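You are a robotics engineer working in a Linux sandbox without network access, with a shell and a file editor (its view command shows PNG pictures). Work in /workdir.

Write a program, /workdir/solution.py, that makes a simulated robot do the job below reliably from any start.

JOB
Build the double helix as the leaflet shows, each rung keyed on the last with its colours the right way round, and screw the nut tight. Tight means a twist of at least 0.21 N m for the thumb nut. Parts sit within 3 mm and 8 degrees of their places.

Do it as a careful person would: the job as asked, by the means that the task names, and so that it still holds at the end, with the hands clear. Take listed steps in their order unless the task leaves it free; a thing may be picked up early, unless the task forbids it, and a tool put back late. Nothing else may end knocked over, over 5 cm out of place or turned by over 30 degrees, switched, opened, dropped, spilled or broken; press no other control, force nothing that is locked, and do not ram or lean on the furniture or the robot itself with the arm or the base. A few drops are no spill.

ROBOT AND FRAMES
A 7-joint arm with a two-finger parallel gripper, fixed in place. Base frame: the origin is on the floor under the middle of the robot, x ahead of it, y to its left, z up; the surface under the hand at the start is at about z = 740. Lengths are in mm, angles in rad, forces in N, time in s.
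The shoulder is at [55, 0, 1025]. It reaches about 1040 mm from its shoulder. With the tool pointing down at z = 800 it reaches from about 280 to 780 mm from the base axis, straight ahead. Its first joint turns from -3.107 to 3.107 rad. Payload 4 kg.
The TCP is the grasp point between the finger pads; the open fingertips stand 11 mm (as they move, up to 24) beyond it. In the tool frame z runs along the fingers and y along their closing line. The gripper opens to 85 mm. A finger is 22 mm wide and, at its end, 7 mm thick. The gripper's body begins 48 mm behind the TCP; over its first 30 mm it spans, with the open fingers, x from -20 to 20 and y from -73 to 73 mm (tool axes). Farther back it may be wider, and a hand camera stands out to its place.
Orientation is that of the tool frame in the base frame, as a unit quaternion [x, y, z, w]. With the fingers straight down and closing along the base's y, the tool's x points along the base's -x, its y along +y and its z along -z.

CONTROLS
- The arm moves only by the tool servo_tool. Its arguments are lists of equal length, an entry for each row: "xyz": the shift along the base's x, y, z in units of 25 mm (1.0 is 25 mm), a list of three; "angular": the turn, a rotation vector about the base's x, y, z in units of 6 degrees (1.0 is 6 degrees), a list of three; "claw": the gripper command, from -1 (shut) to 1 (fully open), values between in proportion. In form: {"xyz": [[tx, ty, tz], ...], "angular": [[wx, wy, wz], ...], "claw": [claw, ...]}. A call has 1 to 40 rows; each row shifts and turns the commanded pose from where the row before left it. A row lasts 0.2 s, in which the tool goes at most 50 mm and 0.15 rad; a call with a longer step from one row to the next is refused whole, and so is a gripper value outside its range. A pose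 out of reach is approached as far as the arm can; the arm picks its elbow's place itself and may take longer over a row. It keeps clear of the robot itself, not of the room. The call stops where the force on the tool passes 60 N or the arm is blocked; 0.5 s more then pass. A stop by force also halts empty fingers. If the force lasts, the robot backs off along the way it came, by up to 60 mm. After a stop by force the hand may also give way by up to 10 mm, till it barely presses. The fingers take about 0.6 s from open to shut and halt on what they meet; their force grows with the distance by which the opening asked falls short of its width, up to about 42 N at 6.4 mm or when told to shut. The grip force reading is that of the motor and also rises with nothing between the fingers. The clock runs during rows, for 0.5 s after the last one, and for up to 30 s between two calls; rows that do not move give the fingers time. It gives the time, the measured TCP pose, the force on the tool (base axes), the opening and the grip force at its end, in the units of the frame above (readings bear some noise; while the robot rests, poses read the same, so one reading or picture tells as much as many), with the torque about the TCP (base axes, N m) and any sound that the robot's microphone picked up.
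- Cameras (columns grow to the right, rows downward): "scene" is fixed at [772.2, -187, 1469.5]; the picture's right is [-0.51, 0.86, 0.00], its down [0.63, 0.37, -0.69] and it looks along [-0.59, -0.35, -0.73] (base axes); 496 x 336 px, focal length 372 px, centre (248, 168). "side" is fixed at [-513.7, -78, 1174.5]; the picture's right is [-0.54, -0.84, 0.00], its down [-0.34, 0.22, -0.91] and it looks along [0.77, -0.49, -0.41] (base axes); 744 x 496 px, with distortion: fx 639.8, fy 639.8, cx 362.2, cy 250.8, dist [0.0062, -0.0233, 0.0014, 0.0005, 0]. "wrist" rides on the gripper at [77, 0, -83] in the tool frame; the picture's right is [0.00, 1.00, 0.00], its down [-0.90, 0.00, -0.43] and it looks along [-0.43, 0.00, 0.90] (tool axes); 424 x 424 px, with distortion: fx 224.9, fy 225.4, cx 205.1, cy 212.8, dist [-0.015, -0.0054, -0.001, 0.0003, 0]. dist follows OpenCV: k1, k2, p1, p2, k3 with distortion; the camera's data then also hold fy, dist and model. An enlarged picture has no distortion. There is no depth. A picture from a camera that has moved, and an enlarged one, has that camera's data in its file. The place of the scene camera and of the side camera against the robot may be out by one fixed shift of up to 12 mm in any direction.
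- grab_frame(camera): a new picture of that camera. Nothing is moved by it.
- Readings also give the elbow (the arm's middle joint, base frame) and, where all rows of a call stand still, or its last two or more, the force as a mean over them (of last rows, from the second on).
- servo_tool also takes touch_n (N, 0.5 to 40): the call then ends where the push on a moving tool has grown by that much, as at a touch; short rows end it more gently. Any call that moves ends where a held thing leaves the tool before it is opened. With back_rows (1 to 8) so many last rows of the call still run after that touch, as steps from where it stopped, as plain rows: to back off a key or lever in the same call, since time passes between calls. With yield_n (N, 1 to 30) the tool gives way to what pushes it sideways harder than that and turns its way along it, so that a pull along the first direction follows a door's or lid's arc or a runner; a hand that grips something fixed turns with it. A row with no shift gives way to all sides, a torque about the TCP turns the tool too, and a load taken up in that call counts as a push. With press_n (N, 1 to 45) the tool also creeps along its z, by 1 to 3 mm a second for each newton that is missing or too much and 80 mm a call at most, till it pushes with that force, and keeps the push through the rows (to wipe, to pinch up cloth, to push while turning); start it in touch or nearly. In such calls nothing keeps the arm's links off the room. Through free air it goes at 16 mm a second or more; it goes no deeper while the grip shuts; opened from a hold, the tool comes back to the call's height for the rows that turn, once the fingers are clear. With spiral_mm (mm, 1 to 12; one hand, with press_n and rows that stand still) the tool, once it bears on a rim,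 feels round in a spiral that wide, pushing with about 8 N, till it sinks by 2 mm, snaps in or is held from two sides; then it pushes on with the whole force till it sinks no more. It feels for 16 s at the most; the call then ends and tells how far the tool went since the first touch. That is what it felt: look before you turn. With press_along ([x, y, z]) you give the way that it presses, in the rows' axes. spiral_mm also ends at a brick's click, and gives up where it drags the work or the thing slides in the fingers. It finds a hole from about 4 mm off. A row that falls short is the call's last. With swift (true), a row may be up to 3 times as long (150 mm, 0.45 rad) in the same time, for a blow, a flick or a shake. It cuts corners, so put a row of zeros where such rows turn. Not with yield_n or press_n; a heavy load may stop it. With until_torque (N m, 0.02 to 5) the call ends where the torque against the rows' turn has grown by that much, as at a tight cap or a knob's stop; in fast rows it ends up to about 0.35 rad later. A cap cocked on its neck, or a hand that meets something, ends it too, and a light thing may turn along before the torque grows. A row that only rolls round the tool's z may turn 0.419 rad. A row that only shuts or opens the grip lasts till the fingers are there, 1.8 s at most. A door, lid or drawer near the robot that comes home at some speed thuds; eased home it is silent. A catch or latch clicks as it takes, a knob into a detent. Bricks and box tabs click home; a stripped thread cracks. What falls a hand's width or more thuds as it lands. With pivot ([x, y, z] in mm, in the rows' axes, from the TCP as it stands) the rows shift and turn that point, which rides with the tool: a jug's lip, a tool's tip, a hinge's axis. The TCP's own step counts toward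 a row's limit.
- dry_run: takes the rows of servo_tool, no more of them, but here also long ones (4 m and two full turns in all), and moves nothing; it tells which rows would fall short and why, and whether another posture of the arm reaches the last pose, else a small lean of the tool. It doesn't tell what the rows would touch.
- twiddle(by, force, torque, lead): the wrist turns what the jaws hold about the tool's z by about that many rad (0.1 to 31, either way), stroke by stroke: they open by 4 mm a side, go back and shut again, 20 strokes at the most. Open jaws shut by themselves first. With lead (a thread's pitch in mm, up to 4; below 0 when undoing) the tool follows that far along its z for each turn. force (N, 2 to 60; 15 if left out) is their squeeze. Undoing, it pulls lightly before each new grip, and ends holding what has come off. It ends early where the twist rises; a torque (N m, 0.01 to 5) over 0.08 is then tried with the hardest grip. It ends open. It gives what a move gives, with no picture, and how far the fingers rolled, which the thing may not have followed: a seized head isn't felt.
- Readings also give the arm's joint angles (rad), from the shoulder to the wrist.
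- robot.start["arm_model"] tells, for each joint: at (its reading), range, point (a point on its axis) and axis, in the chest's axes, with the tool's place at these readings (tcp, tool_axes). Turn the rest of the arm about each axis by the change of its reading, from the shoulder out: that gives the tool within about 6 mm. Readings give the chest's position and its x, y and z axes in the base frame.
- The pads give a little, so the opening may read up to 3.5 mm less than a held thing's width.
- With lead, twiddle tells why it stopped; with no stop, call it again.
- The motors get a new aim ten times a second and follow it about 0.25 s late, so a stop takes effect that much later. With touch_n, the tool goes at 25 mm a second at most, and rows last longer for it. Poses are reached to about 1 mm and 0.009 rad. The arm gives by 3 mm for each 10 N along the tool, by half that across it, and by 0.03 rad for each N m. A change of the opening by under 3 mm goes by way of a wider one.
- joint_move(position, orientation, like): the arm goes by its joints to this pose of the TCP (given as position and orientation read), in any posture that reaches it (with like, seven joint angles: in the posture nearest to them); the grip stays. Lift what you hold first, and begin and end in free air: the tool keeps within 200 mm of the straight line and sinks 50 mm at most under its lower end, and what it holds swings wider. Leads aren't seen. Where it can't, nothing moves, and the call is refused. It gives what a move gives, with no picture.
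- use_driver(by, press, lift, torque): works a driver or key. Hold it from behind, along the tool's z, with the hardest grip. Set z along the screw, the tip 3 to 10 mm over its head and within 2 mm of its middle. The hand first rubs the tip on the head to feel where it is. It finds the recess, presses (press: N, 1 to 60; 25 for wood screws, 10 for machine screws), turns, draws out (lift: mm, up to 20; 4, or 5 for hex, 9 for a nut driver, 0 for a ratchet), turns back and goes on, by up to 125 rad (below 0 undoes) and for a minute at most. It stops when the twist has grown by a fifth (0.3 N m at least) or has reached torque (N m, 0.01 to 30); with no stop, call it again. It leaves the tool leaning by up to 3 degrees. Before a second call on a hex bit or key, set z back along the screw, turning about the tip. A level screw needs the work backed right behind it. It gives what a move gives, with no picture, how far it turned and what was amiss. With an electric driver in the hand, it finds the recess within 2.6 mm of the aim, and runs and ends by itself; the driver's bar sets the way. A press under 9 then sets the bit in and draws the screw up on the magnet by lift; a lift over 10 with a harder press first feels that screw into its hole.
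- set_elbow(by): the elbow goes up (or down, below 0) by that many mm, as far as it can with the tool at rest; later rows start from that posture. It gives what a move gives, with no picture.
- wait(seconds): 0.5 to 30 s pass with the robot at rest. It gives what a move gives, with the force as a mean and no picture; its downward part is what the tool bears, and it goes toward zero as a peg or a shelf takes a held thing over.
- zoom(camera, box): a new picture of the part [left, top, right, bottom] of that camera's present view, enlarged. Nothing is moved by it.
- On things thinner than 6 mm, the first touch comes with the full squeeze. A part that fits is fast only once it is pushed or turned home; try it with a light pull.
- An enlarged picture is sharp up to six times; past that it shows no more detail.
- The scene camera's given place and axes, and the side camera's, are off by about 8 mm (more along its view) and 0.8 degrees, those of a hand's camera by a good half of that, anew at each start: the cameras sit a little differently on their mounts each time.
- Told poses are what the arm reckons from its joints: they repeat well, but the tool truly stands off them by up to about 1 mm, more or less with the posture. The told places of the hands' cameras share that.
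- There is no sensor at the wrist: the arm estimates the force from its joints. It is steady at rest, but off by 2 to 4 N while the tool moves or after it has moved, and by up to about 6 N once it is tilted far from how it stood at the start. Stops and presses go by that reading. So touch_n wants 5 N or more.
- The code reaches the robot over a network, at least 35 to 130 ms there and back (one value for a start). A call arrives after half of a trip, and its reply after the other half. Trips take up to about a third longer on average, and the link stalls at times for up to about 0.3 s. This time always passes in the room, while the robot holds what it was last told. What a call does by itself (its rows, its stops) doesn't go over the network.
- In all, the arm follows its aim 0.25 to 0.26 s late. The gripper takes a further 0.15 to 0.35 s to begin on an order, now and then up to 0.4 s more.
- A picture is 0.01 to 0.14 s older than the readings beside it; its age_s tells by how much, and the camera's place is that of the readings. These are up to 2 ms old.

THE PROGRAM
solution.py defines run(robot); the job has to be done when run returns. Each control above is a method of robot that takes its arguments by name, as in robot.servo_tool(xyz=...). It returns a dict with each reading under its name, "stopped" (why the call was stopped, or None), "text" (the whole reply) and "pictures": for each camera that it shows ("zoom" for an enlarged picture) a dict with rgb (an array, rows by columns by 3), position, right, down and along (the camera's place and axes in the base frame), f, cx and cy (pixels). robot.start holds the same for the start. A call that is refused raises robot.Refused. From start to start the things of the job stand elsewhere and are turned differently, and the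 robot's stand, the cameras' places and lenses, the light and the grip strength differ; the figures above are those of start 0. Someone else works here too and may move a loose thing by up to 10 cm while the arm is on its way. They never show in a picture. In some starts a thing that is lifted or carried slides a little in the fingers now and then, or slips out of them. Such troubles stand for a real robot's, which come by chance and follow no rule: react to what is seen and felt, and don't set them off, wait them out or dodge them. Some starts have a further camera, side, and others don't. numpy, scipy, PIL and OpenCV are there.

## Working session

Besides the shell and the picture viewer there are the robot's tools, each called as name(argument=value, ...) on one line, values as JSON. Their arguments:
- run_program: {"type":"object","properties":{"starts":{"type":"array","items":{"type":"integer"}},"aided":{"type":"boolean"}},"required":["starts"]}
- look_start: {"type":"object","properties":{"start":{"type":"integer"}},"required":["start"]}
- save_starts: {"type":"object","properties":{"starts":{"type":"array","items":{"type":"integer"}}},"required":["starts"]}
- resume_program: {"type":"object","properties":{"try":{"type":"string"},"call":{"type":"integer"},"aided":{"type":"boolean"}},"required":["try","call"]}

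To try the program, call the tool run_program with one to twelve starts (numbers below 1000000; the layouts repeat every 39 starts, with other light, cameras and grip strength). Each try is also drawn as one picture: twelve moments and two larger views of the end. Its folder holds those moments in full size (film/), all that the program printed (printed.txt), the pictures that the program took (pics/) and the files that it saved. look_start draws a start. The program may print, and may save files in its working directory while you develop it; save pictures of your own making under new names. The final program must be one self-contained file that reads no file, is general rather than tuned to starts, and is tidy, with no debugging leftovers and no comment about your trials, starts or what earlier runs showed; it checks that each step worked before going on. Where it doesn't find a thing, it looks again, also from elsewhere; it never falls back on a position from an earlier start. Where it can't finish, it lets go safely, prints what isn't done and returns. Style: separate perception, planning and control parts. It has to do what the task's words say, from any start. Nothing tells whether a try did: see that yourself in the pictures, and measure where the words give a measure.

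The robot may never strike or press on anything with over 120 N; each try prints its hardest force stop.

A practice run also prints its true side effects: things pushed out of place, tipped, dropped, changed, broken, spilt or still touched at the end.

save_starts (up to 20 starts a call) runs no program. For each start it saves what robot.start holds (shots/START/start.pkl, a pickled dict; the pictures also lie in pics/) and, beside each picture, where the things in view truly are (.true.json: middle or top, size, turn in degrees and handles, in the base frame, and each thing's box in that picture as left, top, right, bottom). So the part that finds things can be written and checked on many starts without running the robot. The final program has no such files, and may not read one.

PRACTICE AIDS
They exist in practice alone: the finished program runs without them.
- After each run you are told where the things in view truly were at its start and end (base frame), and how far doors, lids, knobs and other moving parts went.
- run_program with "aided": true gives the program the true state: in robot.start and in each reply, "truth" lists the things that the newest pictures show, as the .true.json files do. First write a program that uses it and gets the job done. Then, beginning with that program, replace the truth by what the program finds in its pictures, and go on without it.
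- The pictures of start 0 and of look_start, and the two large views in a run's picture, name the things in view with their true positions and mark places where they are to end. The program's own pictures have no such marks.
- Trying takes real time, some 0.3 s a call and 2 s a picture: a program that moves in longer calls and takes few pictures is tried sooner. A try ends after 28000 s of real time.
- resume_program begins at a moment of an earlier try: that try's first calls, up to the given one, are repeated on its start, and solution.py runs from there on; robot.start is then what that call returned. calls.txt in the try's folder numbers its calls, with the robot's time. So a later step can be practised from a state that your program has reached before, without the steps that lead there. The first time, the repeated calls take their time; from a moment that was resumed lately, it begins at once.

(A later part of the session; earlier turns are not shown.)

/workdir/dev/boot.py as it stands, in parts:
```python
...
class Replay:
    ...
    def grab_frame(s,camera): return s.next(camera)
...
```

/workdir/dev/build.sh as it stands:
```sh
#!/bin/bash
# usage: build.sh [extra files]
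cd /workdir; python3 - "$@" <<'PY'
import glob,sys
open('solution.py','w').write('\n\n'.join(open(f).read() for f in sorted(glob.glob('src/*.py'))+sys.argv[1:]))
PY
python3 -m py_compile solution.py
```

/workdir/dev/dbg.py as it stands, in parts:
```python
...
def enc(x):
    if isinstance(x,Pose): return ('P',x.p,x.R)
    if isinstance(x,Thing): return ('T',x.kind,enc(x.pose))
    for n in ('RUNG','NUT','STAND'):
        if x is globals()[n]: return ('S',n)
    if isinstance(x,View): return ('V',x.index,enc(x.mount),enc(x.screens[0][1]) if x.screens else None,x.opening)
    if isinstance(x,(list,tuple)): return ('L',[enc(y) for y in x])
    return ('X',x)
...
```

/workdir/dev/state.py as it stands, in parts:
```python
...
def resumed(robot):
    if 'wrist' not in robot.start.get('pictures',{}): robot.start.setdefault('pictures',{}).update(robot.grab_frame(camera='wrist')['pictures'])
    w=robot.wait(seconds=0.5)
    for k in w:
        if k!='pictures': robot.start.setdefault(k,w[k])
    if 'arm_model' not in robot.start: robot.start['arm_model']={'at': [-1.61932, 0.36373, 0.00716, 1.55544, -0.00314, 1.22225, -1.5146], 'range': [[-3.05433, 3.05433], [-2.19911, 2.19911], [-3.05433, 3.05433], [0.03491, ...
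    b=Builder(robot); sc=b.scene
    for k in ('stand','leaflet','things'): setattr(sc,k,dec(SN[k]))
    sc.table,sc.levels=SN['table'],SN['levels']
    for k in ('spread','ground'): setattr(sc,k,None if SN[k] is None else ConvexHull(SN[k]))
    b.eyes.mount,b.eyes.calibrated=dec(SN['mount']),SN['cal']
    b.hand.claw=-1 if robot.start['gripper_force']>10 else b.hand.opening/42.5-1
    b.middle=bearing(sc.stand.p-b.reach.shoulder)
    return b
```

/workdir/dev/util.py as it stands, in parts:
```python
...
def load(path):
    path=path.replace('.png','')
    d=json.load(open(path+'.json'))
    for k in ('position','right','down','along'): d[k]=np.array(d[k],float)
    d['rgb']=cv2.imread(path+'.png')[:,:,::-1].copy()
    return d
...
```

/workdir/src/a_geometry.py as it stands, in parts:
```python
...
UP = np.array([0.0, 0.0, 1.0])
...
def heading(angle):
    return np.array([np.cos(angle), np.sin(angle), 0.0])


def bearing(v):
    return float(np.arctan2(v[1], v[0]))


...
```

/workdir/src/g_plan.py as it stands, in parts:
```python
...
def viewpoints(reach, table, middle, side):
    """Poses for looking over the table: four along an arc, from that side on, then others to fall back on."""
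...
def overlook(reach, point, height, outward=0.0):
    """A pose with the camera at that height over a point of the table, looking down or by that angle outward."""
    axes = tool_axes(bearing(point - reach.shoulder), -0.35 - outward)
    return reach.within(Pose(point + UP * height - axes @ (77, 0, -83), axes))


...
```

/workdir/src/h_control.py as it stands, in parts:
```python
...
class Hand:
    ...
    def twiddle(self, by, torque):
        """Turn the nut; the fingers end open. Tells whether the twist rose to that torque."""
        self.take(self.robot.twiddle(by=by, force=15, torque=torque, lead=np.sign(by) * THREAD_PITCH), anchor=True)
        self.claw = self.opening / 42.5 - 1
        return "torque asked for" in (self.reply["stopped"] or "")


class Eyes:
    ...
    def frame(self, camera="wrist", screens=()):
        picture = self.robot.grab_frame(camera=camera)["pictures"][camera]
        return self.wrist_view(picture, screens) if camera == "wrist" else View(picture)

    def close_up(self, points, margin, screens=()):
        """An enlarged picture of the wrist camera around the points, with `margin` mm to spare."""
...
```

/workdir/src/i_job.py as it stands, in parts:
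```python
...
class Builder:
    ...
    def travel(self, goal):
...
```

```bash
cd /workdir && sed -n 36,80p runs/022_start7/printed.txt | cut -c1-260; echo; sed -n 34,52p runs/022_start9/printed.txt | cut -c1-260; echo; sed -n 106,122p runs/022_start12/printed.txt | cut -c1-260
```

```text
seat t114 <199.7 -531.2 794.9|0.3 20.1 9.8> e[-0.3 -0.3  0. ] F[1.4, -0.1, 2.2] o14.0 j[-1.3  0.9 -0.3  1.4  0.6  1.1  0.9] stopped in row 5: the force on the tool changed by as much as was asked; the commanded pose now lies on the row's line,   0.52
#16 on_rod on rod 0.91 <0.0 -0.4 0.8|0.0 -0.0 -0.2>
level 1 green <39.3 -441.5 739.7|0.0 0.0 -93.1>
travel True t129 <37.3 -474.3 823.5|0.1 19.9 -93.1> e[-0.2  0.2  0.1] F[2.4, 0.3, 1.8] o30.1 j[-1.6  0.9  0.1  1.3 -0.   1.3  0. ]   [587.66 1.31 0.97 -0.00]
#17 neighbours #18 measure measure green 0.91 <0.4 0.0 0.3|0.0 0.0 0.1>
shut t134 <37.1 -474.0 768.4|0.0 19.9 -94.4> e[-0.1  0.2 -0.5] F[0.5, 0.1, 1.1] o14.0 j[-1.6  1.   0.1  1.3 -0.1  1.2  0. ]  
#19 held held 0.84 <-21.2 0.2 37.6|-0.4 19.8 -0.5>
travel True t141 <145.2 -559.5 1026.8|0.2 19.9 -134.4> e[ 0.4  0.5 -0.1] F[0.1, -0.8, 1.1] o14.0 j[-1.5  0.9  0.2  0.6 -0.4  1.9 -0.8]   [698.58 1.87 0.92 -0.84]
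#20 held held 0.65 <-21.2 -0.7 37.2|2.7 19.5 0.1>
#21 stand stand 0.89 0.78 <167.4 -536.6 739.6|-0.0 -0.1 -170.2>
top rung 0.82 <0.9 -0.1 0.7|0.0 -0.2 0.1>
#22 held held 0.86 <-10.3 -0.0 51.2|-0.4 37.4 -0.1>
Setback: the green and blue rung has slid in the fingers.
travel True t149 <13.6 -475.8 827.4|0.4 37.3 -149.9> e[ 0.1  0.2 -1.8] F[0.4, -1.9, 0.9] o14.0 j[-1.9  1.   0.1  1.2 -0.5  1.5 -0.5]   [608.11 1.49 0.92 -0.54]
#23 held held 0.43 <-20.3 0.7 54.1|-7.4 18.7 0.9>
put t154 <12.9 -476.0 782.7|0.4 37.3 -149.9> e[-0.6  0.   0. ] F[2.7, -0.2, 3.5] o14.0 j[-1.9  1.1  0.1  1.2 -0.5  1.4 -0.4] stopped in row 9: the force on the tool changed by as much as was asked; the commanded pose now lies on the row's line,   <0.6 -0.3 8.5
travel True t162 <-97.7 -416.9 1134.8|-0.1 -20.0 -110.5> e[ 0.3  0.4 -0.6] F[2.1, -0.4, 1.1] o30.1 j[-1.8  0.1  0.2  1.6 -0.   1.2  0. ]   [526.07 1.16 0.92 0.00]
#24 nut travel True t169 <140.2 -422.3 1126.6|-0.3 -42.9 -79.0> e[-0.2  0.5  0.1] F[0.3, 0.3, 0.3] o85.1 j[-1.5 -0.2 -0.1  2.  -0.1  0.6  0.1]   [394.80 0.55 0.52 -0.00]
#25 nut travel True t173 <142.8 -437.8 1135.7|-0.2 -20.5 -79.1> e[-0.5  0.6  0.3] F[1.2, -0.2, -0.9] o85.1 j[-1.5  0.1 -0.1  1.6  0.   1.2 -0. ]   [526.07 1.16 0.92 -0.00]
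#26 nut travel True t178 <359.9 -329.9 1135.3|-0.1 -20.1 -47.5> e[-0.2  0.4 -0.1] F[0.3, -1.4, 1.9] o85.1 j[-1.1  0.1 -0.3  1.6  0.   1.2 -0. ]   [526.07 1.16 0.92 -0.00]
#27 nut #28 measure measure nut 0.91 <0.1 -0.0 -0.9|0.0 0.0 6.6>
leaflet 1.00 <296.5 -705.4 743.6|0.1 0.2 173.0>
stock 4 <167.7 -536.6 739.6|0.0 0.0 -170.2> [[green <-70.6 -410.2 739.7|0.0 0.0 65.4>] [green <387.9 -409.0 739.7|0.0 0.0 -77.1>] [green <-163.6 -546.9 739.7|0.0 0.0 89.8>] [red <-38.6 -721.4 739.7|0.0 0.0 -87.8>] [red <311.9 -459.0 739.7|0.0 0.0 -92.5>] [red 
level 1 green <518.5 -476.6 739.7|0.0 0.0 120.5>
travel True t191 <502.0 -447.4 822.8|-0.0 20.0 120.6> e[ 0.2  0.7 -0.7] F[1.2, 0.0, 0.5] o30.1 j[-1.1  0.9 -0.7  1.5  1.   0.7  2.1]   [534.69 0.51 0.48 2.68]
#29 neighbours #30 measure measure green 0.97 <0.3 0.0 0.2|0.1 -0.0 0.1>
shut t196 <501.9 -448.5 769.1|-0.0 20.0 119.7> e[ 0.  -0.1  0.5] F[0.5, -1.2, 0.2] o0.0 j[-1.1  1.  -0.6  1.5  1.1  0.6  2. ]  
Setback: the fingers did not close on the green and blue rung.
travel True t207 <359.9 -330.3 1135.2|-0.0 -20.2 -47.7> e[-0.2 -0.  -0.2] F[-0.2, 0.1, 0.1] o23.9 j[-1.1  0.1 -0.3  1.6  0.   1.2 -0. ]   [526.07 1.16 0.92 -0.00]
#31 nut #32 measure measure nut 0.90 <-0.1 0.3 -0.5|0.0 -0.0 9.1>
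travel True t214 <140.1 -422.8 1126.1|-0.2 -42.9 -79.1> e[-0.3 -0.  -0.4] F[0.0, -0.4, 1.0] o85.1 j[-1.5 -0.2 -0.1  2.  -0.   0.6  0.1]   [394.80 0.55 0.52 -0.00]
travel True t217 <142.6 -438.3 1135.3|-0.1 -20.3 -79.1> e[-0.7  0.1 -0.1] F[1.0, -1.3, 1.1] o85.1 j[-1.4  0.1 -0.1  1.6  0.   1.2  0. ]   [526.07 1.16 0.92 -0.00]
travel True t223 <-98.8 -417.8 1135.4|-0.1 -20.1 -110.3> e[-0.8 -0.5  0. ] F[1.7, -0.4, -0.3] o85.1 j[-1.7  0.1  0.3  1.6 -0.   1.2  0. ]   [526.07 1.16 0.92 0.00]
leaflet 1.00 <296.8 -705.1 743.4|0.1 0.2 173.0>
stock 4 <167.7 -536.6 739.6|0.0 0.0 -170.2> [[green <-70.5 -410.0 739.7|0.0 0.0 65.1>] [green <388.1 -409.4 739.7|0.0 0.0 -77.0>] [red <-38.3 -721.3 739.7|0.0 0.0 -87.8>] [green <47.1 -454.9 739.7|0.0 0.0 -156.4>] [red <375.5 -594.9 739.7|0.0 0.0 -94.3>] [gree
level 1 green <569.3 -427.4 739.7|0.0 0.0 123.1>
travel True t238 <550.5 -399.3 821.9|-0.1 20.3 123.2> e[-0.8  0.4 -1.6] F[1.5, -0.7, 0.6] o29.5 j[-0.9  0.8 -0.5  1.5  0.8  0.7  2.2]   [540.86 0.53 0.49 2.58]
#33 neighbours #34 measure measure green 0.95 <0.2 -0.0 0.2|0.1 -0.0 0.2>
shut t243 <551.0 -400.1 768.7|-0.1 20.2 122.4> e[-0.3 -0.2  0.2] F[0.8, -0.5, 1.1] o14.0 j[-0.8  0.9 -0.4  1.5  0.9  0.6  2.1]  
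#35 held held 0.93 <-21.2 0.1 38.7|-0.2 20.1 -0.4>
travel True t257 <143.8 -559.1 1026.9|0.0 20.1 -134.6> e[-0.5 -0.  -0.7] F[0.5, 0.4, 0.8] o14.0 j[-1.5  0.9  0.3  0.6 -0.5  1.9 -0.8]   [699.25 1.88 0.92 -0.84]
#36 held held 0.91 <-20.8 -0.1 38.5|-0.0 20.2 -0.0>
#37 stand stand 0.89 0.82 <167.9 -536.7 739.9|0.0 -0.1 -169.8>
top rung 0.80 <0.4 0.2 0.7|0.0 -0.4 -1.6>
#38 held held 0.88 <-20.7 -0.2 38.3|0.6 20.4 -0.0>

#14 held held 0.83 <-20.6 0.3 38.4|-0.1 19.8 0.0>
#15 held held 0.80 <-20.6 0.2 38.2|-0.3 19.9 0.1>
seat t114 <487.5 -330.8 794.9|0.0 20.1 39.8> e[ 0.5 -0.1  1.6] F[1.2, 1.6, 1.3] o14.0 j[-0.3  0.9  0.3  1.4  0.1  1.   1.2]   -0.09
#16 on_rod on rod 0.95 <0.6 -0.4 0.4|-0.2 0.0 -0.3>
level 1 green <521.1 -76.4 739.8|0.0 0.0 -86.9>
travel True t126 <523.7 -109.7 824.5|-0.2 20.0 -86.7> e[ 0.8 -0.3  1. ] F[-0.4, -1.0, 0.2] o30.1 j[-0.1  0.8  0.6  1.6 -0.7  1.2 -0.6]   [523.33 1.01 0.79 -0.86]
#17 neighbours #18 measure measure green 0.93 <0.3 0.1 0.2|0.1 0.0 -0.0>
shut t131 <522.5 -108.7 768.8|0.1 20.1 -87.8> e[ 0.1  0.8 -0. ] F[0.7, -0.2, 1.7] o0.0 j[-0.1  0.9  0.5  1.6 -0.8  1.1 -0.5]  
Setback: the fingers did not close on the green and blue rung.
travel True t139 <503.2 -54.7 1135.3|0.2 -20.1 -7.3> e[ 0.4  0.3 -0.2] F[0.2, -1.2, -0.4] o23.9 j[ 0.3  0.1  0.5  1.6 -0.   1.2  0. ]   [526.07 1.16 0.92 -0.00]
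#19 nut #20 measure measure nut 0.90 <0.2 0.1 1.0|-0.0 -0.0 1.2>
travel True t147 <396.1 -267.4 1127.3|0.1 -42.8 -38.5> e[-0.3  1.   0.7] F[1.4, -1.3, -0.5] o85.1 j[ 0.  -0.3  0.5  2.1  0.4  0.6 -0.4]   [394.79 0.55 0.52 -0.00]
travel True t150 <408.8 -278.1 1136.1|0.1 -20.2 -38.6> e[0.  0.2 0.6] F[0.8, 0.6, -1.7] o85.1 j[ 0.1  0.1  0.9  1.6 -0.1  1.2  0.1]   [526.07 1.16 0.92 -0.00]
travel True t156 <211.7 -419.1 1135.8|-0.2 -20.1 -69.7> e[-0.2  0.4  0.3] F[0.2, 0.1, 1.0] o85.1 j[-0.2  0.1  1.1  1.6 -0.1  1.2  0.1]   [526.07 1.16 0.92 0.00]
leaflet 1.00 <582.7 -375.2 744.2|0.3 0.2 -134.6>
stock 4 <462.4 -351.6 740.2|0.0 0.0 -140.0> [[red <392.1 -189.2 739.8|0.0 0.0 -58.3>] [green <226.5 -388.6 739.8|0.0 0.0 112.9>] [red <639.3 -206.1 739.8|0.0 0.0 -32.6>] [red <551.6 -262.8 739.8|0.0 0.0 129.6>] [red <352.4 -552.1 739.8|0.0 0.0 -54.3>] [green <
level 1 blue <226.5 -388.6 739.8|0.0 0.0 112.9>
travel True t165 <239.0 -418.6 823.8|0.0 19.8 -67.1> e[-0.4  0.4  0.2] F[-0.4, 0.0, 2.9] o30.1 j[-0.7  1.   0.8  1.4 -0.6  1.4  0.5]   [568.73 1.26 0.95 -0.00]
#21 neighbours #22 measure measure green 0.93 <-0.4 -0.1 0.4|-0.0 -0.0 0.1>

#55 held held 0.82 <-19.9 0.3 40.5|-0.2 22.6 -0.1>
#56 held held 0.79 <-19.7 -0.3 40.4|0.4 22.6 -0.1>
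seat t293 <196.0 -560.8 863.9|-0.0 22.7 65.0> e[0.6 0.1 1.9] F[2.1, -1.6, 5.9] o13.9 j[-1.8  1.  -1.1  1.6  1.4  1.2  1.4]   0.11
#57 on_rod on rod 0.79 <0.3 0.1 -0.1|0.2 0.2 0.1>
level 5 yellow <-43.4 -643.3 740.0|0.0 0.0 -86.8>
travel True t313 <-44.9 -609.4 823.6|0.3 20.1 93.4> e[ 0.3  0.9 -0.1] F[3.8, -0.4, 1.5] o29.5 j[-1.7  0.8  0.1  1.6 -0.3  0.5 -2.6]   [524.48 0.48 0.46 -2.71]
#58 neighbours #59 measure measure red 0.00 <0.0 0.0 0.0|0.0 0.0 -0.0>
Setback: the red and yellow rung is not where it was seen.
travel True t321 <-93.2 -418.3 1135.9|0.1 -20.0 -110.3> e[0.5 0.5 0.2] F[1.9, -1.1, 2.6] o29.5 j[-2.2  0.1 -0.3  1.6  0.   1.2 -0. ]   [526.30 1.16 0.92 -0.00]
#60 nut travel True t329 <144.7 -421.4 1126.9|0.2 -42.7 -78.8> e[-0.   0.4  0.1] F[4.8, -2.3, 1.8] o85.2 j[-2.  -0.2 -0.5  2.  -0.3  0.6  0.3]   [395.04 0.55 0.52 0.00]
#61 nut #62 measure measure nut 0.90 <-0.1 0.1 0.2|0.0 0.0 5.1>
travel True t333 <148.2 -436.7 1136.3|0.2 -20.4 -78.7> e[0.3 0.7 0.6] F[2.5, 0.2, 1.6] o85.2 j[-2.   0.1 -0.6  1.6  0.1  1.2 -0.1]   [526.30 1.16 0.92 0.00]
travel True t338 <363.4 -325.8 1135.9|0.0 -20.0 -47.2> e[-0.1  1.2  0.2] F[4.6, -1.8, 0.9] o85.2 j[-1.7  0.1 -1.   1.5  0.2  1.2 -0.1]   [526.30 1.16 0.92 -0.00]
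leaflet 0.97 <311.1 -777.0 745.0|0.0 0.0 171.5>
stock 4 <181.3 -591.7 740.2|0.0 0.0 101.1> [[red <257.4 -414.1 740.0|0.0 0.0 -116.1>] [green <-44.1 -445.1 740.0|0.0 0.0 92.1>] [red <43.4 -574.0 740.0|0.0 0.0 -81.1>] [green <-116.7 -463.6 740.0|0.0 0.0 80.2>] [red <-126.6 -622.5 740.0|0.0 0.0 -85.2>] [nut <4
level 5 yellow <-126.6 -622.5 740.0|0.0 0.0 -85.2>
travel True t353 <-129.0 -588.3 823.8|0.1 20.1 94.7> e[0.4 1.3 0.1] F[3.6, -2.3, 1.6] o30.0 j[-2.   0.8 -0.   1.6 -0.3  0.5 -2.4]   [530.75 0.53 0.48 -2.42]
```

```bash
cd /workdir && tail -4 runs/021_start5/printed.txt | cut -c1-600; ls runs/021_start5/pics/*.png | tail -5; ls runs/021_start5/ runs/021_start5/film; tail -3 runs/021_start5/calls.txt | cut -c1-200; cat dev/util.py dev/sheet.py
```

```text
#35 held held 0.87 <-21.0 -0.1 39.0|-0.4 19.7 0.1>
travel True t449 <478.3 -284.9 1019.0|0.6 19.5 -19.2> e[-0.6 -0.4 -0.3] F[-0.7, 0.9, 0.2] o14.0 j[-0.6  0.8 -0.2  0.8  0.2  1.9  0.2]   [672.33 1.86 0.96 0.22]
travel True t458 <420.9 -262.3 1155.9|-0.2 -20.2 -35.6> e[-0.2 -0.4  0.3] F[-1.4, -0.6, -0.9] o85.1 j[-0.8  0.1 -0.2  1.5  0.   1.2 -0. ]   [541.51 1.23 0.94 -0.00]
DROP 3 blue [  7.   3. 250.] [('gre', array([-18.,  91.,  17.]), 59.0, 25, [728.0, 786.0]), ('gre', array([ -98., -107.,   15.]), 128.0, 86, [724.0, 785.0]), ('gre', array([ 53., 127.,  15.]), 130.0, 86, [724.0, 785.0])] 11
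runs/021_start5/pics/288_wrist.png
runs/021_start5/pics/293_wrist.png
runs/021_start5/pics/294_zoom.png
runs/021_start5/pics/300_zoom.png
runs/021_start5/pics/309_wrist.png
runs/021_start5/:
calls.txt
film
film.png
pics
printed.txt
snaps.pkl
solution.py

runs/021_start5/film:
00_0s.png
01_18s.png
02_74s.png
03_87s.png
04_119s.png
05_145s.png
06_187s.png
07_224s.png
08_282s.png
09_331s.png
10_409s.png
11_458s.png
270 456.4 s servo_tool
271 457.6 s wait
272 457.8 s grab_frame
import json, cv2, numpy as np
def load(path):
    path=path.replace('.png','')
    d=json.load(open(path+'.json'))
    for k in ('position','right','down','along'): d[k]=np.array(d[k],float)
    d['rgb']=cv2.imread(path+'.png')[:,:,::-1].copy()
    return d
def proj(pic,P):
    d=np.asarray(P,float)-pic['position']; z=d@pic['along']
    return np.stack([pic['cx']+pic['f']*(d@pic['right'])/z, pic['cy']+pic['f']*(d@pic['down'])/z],-1)
import sys
from PIL import Image
out=sys.argv[1]; cols=int(sys.argv[2]); w=int(sys.argv[3]); fs=sys.argv[4:]
ims=[Image.open(f).convert('RGB') for f in fs]
ims=[i.resize((w,int(i.height*w/i.width)),Image.LANCZOS) for i in ims]
h=max(i.height for i in ims)
W=Image.new('RGB',(w*cols,h*((len(ims)+cols-1)//cols)))
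for k,i in enumerate(ims): W.paste(i,((k%cols)*w,(k//cols)*h))
W.save(out)
```

```bash
cd /workdir && cat > dev/x5.py <<'E'
def run(robot):
    b=resumed(robot); hand=b.hand; sc=b.scene
    T=robot.grab_frame(camera='wrist')['truth']; T=T['things'] if isinstance(T,dict) else T
    T=[t for t in T if 'rung' in t['name'] or 'thumb' in t['name']]
    for t in T: print(t)
    odd=[t for t in T if t.get('tilt',0)>3 or t['foot_top_z'][0]>743]
    out=[]
    for t in odd:
        p=np.array([*t['centre'][:2],sc.table]); o=bearing(p-b.reach.shoulder)
        for dr,ds in ((-60,130),(-60,-130),(60,0)):
            b.travel(overlook(b.reach,p+dr*heading(o)+ds*heading(o+np.pi/2),400))
            v=b.eyes.close_up(p+UP*15,90)
            out.append((t,v.index,enc(v)))
    for pose in viewpoints(b.reach,sc.table,b.middle,1)[:4]:
        b.travel(pose); v=b.eyes.frame(); out.append((None,v.index,enc(v)))
    pickle.dump(out,open('odd.pkl','wb'))
E
dev/build.sh dev/dbg.py dev/state.py dev/x5.py
```

```text
(no output)
```

resume_program(try="021_start5", call=272, aided=true)

```text
start 5: the program crashed; ended at 460 s after 4 calls; force stops 0; side effects: none; picture: runs/023_start5/film.png
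truly, at the start (base frame, mm): helix stand middle [441.0, -276.0, 847.0], turned -118.0 degrees; red and yellow rung middle [330.0, -101.0, 752.0], turned -71.0 degrees; green and blue rung middle [120.0, -368.0, 753.0], turned 152.0 degrees; red and yellow rung middle [342.0, -376.0, 753.0], turned -46.0 degrees; green and blue rung middle [521.0, 59.0, 753.0], turned 125.0 degrees; green and blue rung middle [233.0, -224.0, 753.0], turned -41.0 degrees; red and yellow rung middle [565.0, -216.0, 753.0], turned 132.0 degrees; green and blue rung middle [183.0, -287.0, 753.0], turned 144.0 degrees; red and yellow rung middle [308.0, -478.0, 753.0], turned -35.0 degrees; red and yellow rung middle [646.0, -158.0, 753.0], turned -43.0 degrees; green and blue rung middle [420.0, -49.0, 753.0], turned -39.0 degrees; thumb nut middle [655.0, -5.0, 749.0], turned 130.0 degrees; helix leaflet middle [586.0, -519.0, 873.0], turned -145.0 degrees
truly, at the end (base frame, mm): helix stand middle [441.0, -276.0, 847.0], turned -118.0 degrees; red and yellow rung middle [398.0, -61.0, 753.0], turned -33.0 degrees; green and blue rung middle [411.0, -302.0, 765.0], turned -91.0 degrees; red and yellow rung middle [337.0, -411.0, 753.0], turned 119.0 degrees; green and blue rung middle [423.0, -185.0, 757.0], turned 59.0 degrees; green and blue rung middle [343.0, -383.0, 755.0], turned 128.0 degrees; red and yellow rung middle [592.0, -170.0, 755.0], turned 109.0 degrees; green and blue rung middle [494.0, -149.0, 755.0], turned 130.0 degrees; red and yellow rung middle [323.0, -482.0, 753.0], turned -166.0 degrees; red and yellow rung middle [646.0, -158.0, 753.0], turned -44.0 degrees; green and blue rung middle [423.0, -47.0, 753.0], turned -45.0 degrees; thumb nut middle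 [490.0, -264.0, 765.0], turned 99.0 degrees; helix leaflet middle [586.0, -519.0, 873.0], turned -145.0 degrees
0]}
{'name': 'green and blue rung', 'centre': [423.0, -185.0, 757.0], 'size': [115.0, 44.0, 25.0], 'yaw': 59.0, 'tilt': 25, 'foot_top_z': [728.0, 786.0]}
{'name': 'green and blue rung', 'centre': [343.0, -383.0, 755.0], 'size': [115.0, 44.0, 25.0], 'yaw': 128.0, 'tilt': 86, 'foot_top_z': [724.0, 785.0]}
{'name': 'red and yellow rung', 'centre': [592.0, -170.0, 755.0], 'size': [115.0, 44.0, 25.0], 'yaw': 109.0, 'tilt': 86, 'foot_top_z': [724.0, 785.0]}
{'name': 'green and blue rung', 'centre': [494.0, -149.0, 755.0], 'size': [115.0, 44.0, 25.0], 'yaw': 130.0, 'tilt': 86, 'foot_top_z': [724.0, 785.0]}
{'name': 'red and yellow rung', 'centre': [323.0, -482.0, 753.0], 'size': [115.0, 44.0, 25.0], 'yaw': -166.0, 'tilt': 4, 'foot_top_z': [737.0, 769.0]}
{'name': 'red and yellow rung', 'centre': [646.0, -158.0, 753.0], 'size': [115.0, 44.0, 25.0], 'yaw': -44.0, 'tilt': 0, 'foot_top_z': [740.0, 765.0]}
{'name': 'green and blue rung', 'centre': [423.0, -47.0, 753.0], 'size': [115.0, 44.0, 25.0], 'yaw': -45.0, 'tilt': 0, 'foot_top_z': [740.0, 765.0]}
{'name': 'thumb nut', 'centre': [490.0, -264.0, 765.0], 'size': [32.0, 32.0, 19.0], 'yaw': 99.0, 'tilt': 0, 'foot_top_z': [756.0, 775.0]}
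Traceback (most recent call last):
  File "solution.py", line 1935, in run
    b.travel(overlook(b.reach,p+dr*heading(o)+ds*heading(o+np.pi/2),400))
    ~~~~~~~~^^^^^^^^^^^^^^^^^^^^^^^^^^^^^^^^^^^^^^^^^^^^^^^^^^^^^^^^^^^^^
  File "solution.py", line 1441, in travel
    arrived = hand.follow([pose for leg in legs for pose in leg + leg[-1:]])
  File "solution.py", line 1861, in _follow2
    ok=_follow(self,poses,step,**o)
  File "solution.py", line 1328, in follow
    self.take(self.robot.servo_tool(xyz=(shifts / 25).tolist(), angular=(spins / np.radians(6)).tolist(),
              ~~~~~~~~~~~~~~~~~~~~~^^^^^^^^^^^^^^^^^^^^^^^^^^^^^^^^^^^^^^^^^^^^^^^^^^^^^^^^^^^^^^^^^^^^^^
Refused: 1.0023529411764707 is not a number from -1 to 1
```

```bash
cd /workdir && sed -i "s|else b.hand.opening/42.5-1|else min(b.hand.opening/42.5-1,1)|" dev/mkresume.py dev/state.py && sed -i "s|self.claw = self.opening / 42.5 - 1|self.claw = min(self.opening / 42.5 - 1, 1.0)|" src/h_control.py && sed -i "s/    for t in T: print(t)//" dev/x5.py && sed -i '1a\    globals()["trace"]=lambda *a:None' dev/x5.py && dev/build.sh dev/dbg.py dev/state.py dev/x5.py
```

```text
(no output)
```

resume_program(try="021_start5", call=272, aided=true)

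```text
start 5: the program ran to its end; ended at 580 s after 78 calls; force stops 0; side effects: none; picture: runs/024_start5/film.png
truly, at the start (base frame, mm): helix stand middle [441.0, -276.0, 847.0], turned -118.0 degrees; red and yellow rung middle [330.0, -101.0, 752.0], turned -71.0 degrees; green and blue rung middle [120.0, -368.0, 753.0], turned 152.0 degrees; red and yellow rung middle [342.0, -376.0, 753.0], turned -46.0 degrees; green and blue rung middle [521.0, 59.0, 753.0], turned 125.0 degrees; green and blue rung middle [233.0, -224.0, 753.0], turned -41.0 degrees; red and yellow rung middle [565.0, -216.0, 753.0], turned 132.0 degrees; green and blue rung middle [183.0, -287.0, 753.0], turned 144.0 degrees; red and yellow rung middle [308.0, -478.0, 753.0], turned -35.0 degrees; red and yellow rung middle [646.0, -158.0, 753.0], turned -43.0 degrees; green and blue rung middle [420.0, -49.0, 753.0], turned -39.0 degrees; thumb nut middle [655.0, -5.0, 749.0], turned 130.0 degrees; helix leaflet middle [586.0, -519.0, 873.0], turned -145.0 degrees
truly, at the end (base frame, mm): helix stand middle [441.0, -276.0, 847.0], turned -118.0 degrees; red and yellow rung middle [398.0, -61.0, 753.0], turned -33.0 degrees; green and blue rung middle [411.0, -302.0, 765.0], turned -91.0 degrees; red and yellow rung middle [337.0, -411.0, 753.0], turned 119.0 degrees; green and blue rung middle [423.0, -185.0, 757.0], turned 59.0 degrees; green and blue rung middle [343.0, -383.0, 755.0], turned 128.0 degrees; red and yellow rung middle [592.0, -170.0, 755.0], turned 109.0 degrees; green and blue rung middle [494.0, -149.0, 755.0], turned 130.0 degrees; red and yellow rung middle [323.0, -482.0, 753.0], turned -166.0 degrees; red and yellow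 rung middle [646.0, -158.0, 753.0], turned -44.0 degrees; green and blue rung middle [423.0, -47.0, 753.0], turned -45.0 degrees; thumb nut middle [490.0, -264.0, 765.0], turned 99.0 degrees
```

```bash
cd /workdir && python3 - <<'E'
import pickle,glob,subprocess
out=pickle.load(open('runs/024_start5/odd.pkl','rb'))
fs=[f for f in sorted(glob.glob('runs/024_start5/pics/*.png'),key=lambda f:int(f.split('/')[-1].split('_')[0])) if '/000_' not in f]
print(len(fs),len(out),[o[1] for o in out]); print([f.split('/')[-1] for f in fs])
for t,i,_ in out[::3]: print(i,t)
z=[f for f in fs if 'zoom' in f]
subprocess.run(['python3','dev/sheet.py','dev/a.png','6','300']+z)
E
```

```text
28 25 [1, 2, 3, 4, 5, 6, 7, 8, 9, 10, 11, 12, 13, 14, 15, 16, 17, 18, 19, 20, 21, 22, 23, 24, 25]
['312_wrist.png', '314_scene.png', '315_wrist.png', '318_zoom.png', '321_zoom.png', '324_zoom.png', '327_zoom.png', '331_zoom.png', '334_zoom.png', '337_zoom.png', '340_zoom.png', '343_zoom.png', '346_zoom.png', '350_zoom.png', '353_zoom.png', '356_zoom.png', '359_zoom.png', '362_zoom.png', '365_zoom.png', '369_zoom.png', '372_zoom.png', '375_zoom.png', '378_zoom.png', '381_zoom.png', '384_wrist.png', '388_wrist.png', '391_wrist.png', '394_wrist.png']
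1 {'name': 'green and blue rung', 'centre': [411.0, -302.0, 765.0], 'size': [115.0, 44.0, 25.0], 'yaw': -91.0, 'tilt': 169, 'foot_top_z': [743.0, 787.0]}
4 {'name': 'green and blue rung', 'centre': [423.0, -185.0, 757.0], 'size': [115.0, 44.0, 25.0], 'yaw': 59.0, 'tilt': 25, 'foot_top_z': [728.0, 786.0]}
7 {'name': 'green and blue rung', 'centre': [343.0, -383.0, 755.0], 'size': [115.0, 44.0, 25.0], 'yaw': 128.0, 'tilt': 86, 'foot_top_z': [724.0, 785.0]}
10 {'name': 'red and yellow rung', 'centre': [592.0, -170.0, 755.0], 'size': [115.0, 44.0, 25.0], 'yaw': 109.0, 'tilt': 86, 'foot_top_z': [724.0, 785.0]}
13 {'name': 'green and blue rung', 'centre': [494.0, -149.0, 755.0], 'size': [115.0, 44.0, 25.0], 'yaw': 130.0, 'tilt': 86, 'foot_top_z': [724.0, 785.0]}
16 {'name': 'red and yellow rung', 'centre': [323.0, -482.0, 753.0], 'size': [115.0, 44.0, 25.0], 'yaw': -166.0, 'tilt': 4, 'foot_top_z': [737.0, 769.0]}
19 {'name': 'thumb nut', 'centre': [490.0, -264.0, 765.0], 'size': [32.0, 32.0, 19.0], 'yaw': 99.0, 'tilt': 0, 'foot_top_z': [756.0, 775.0]}
22 None
25 None
```

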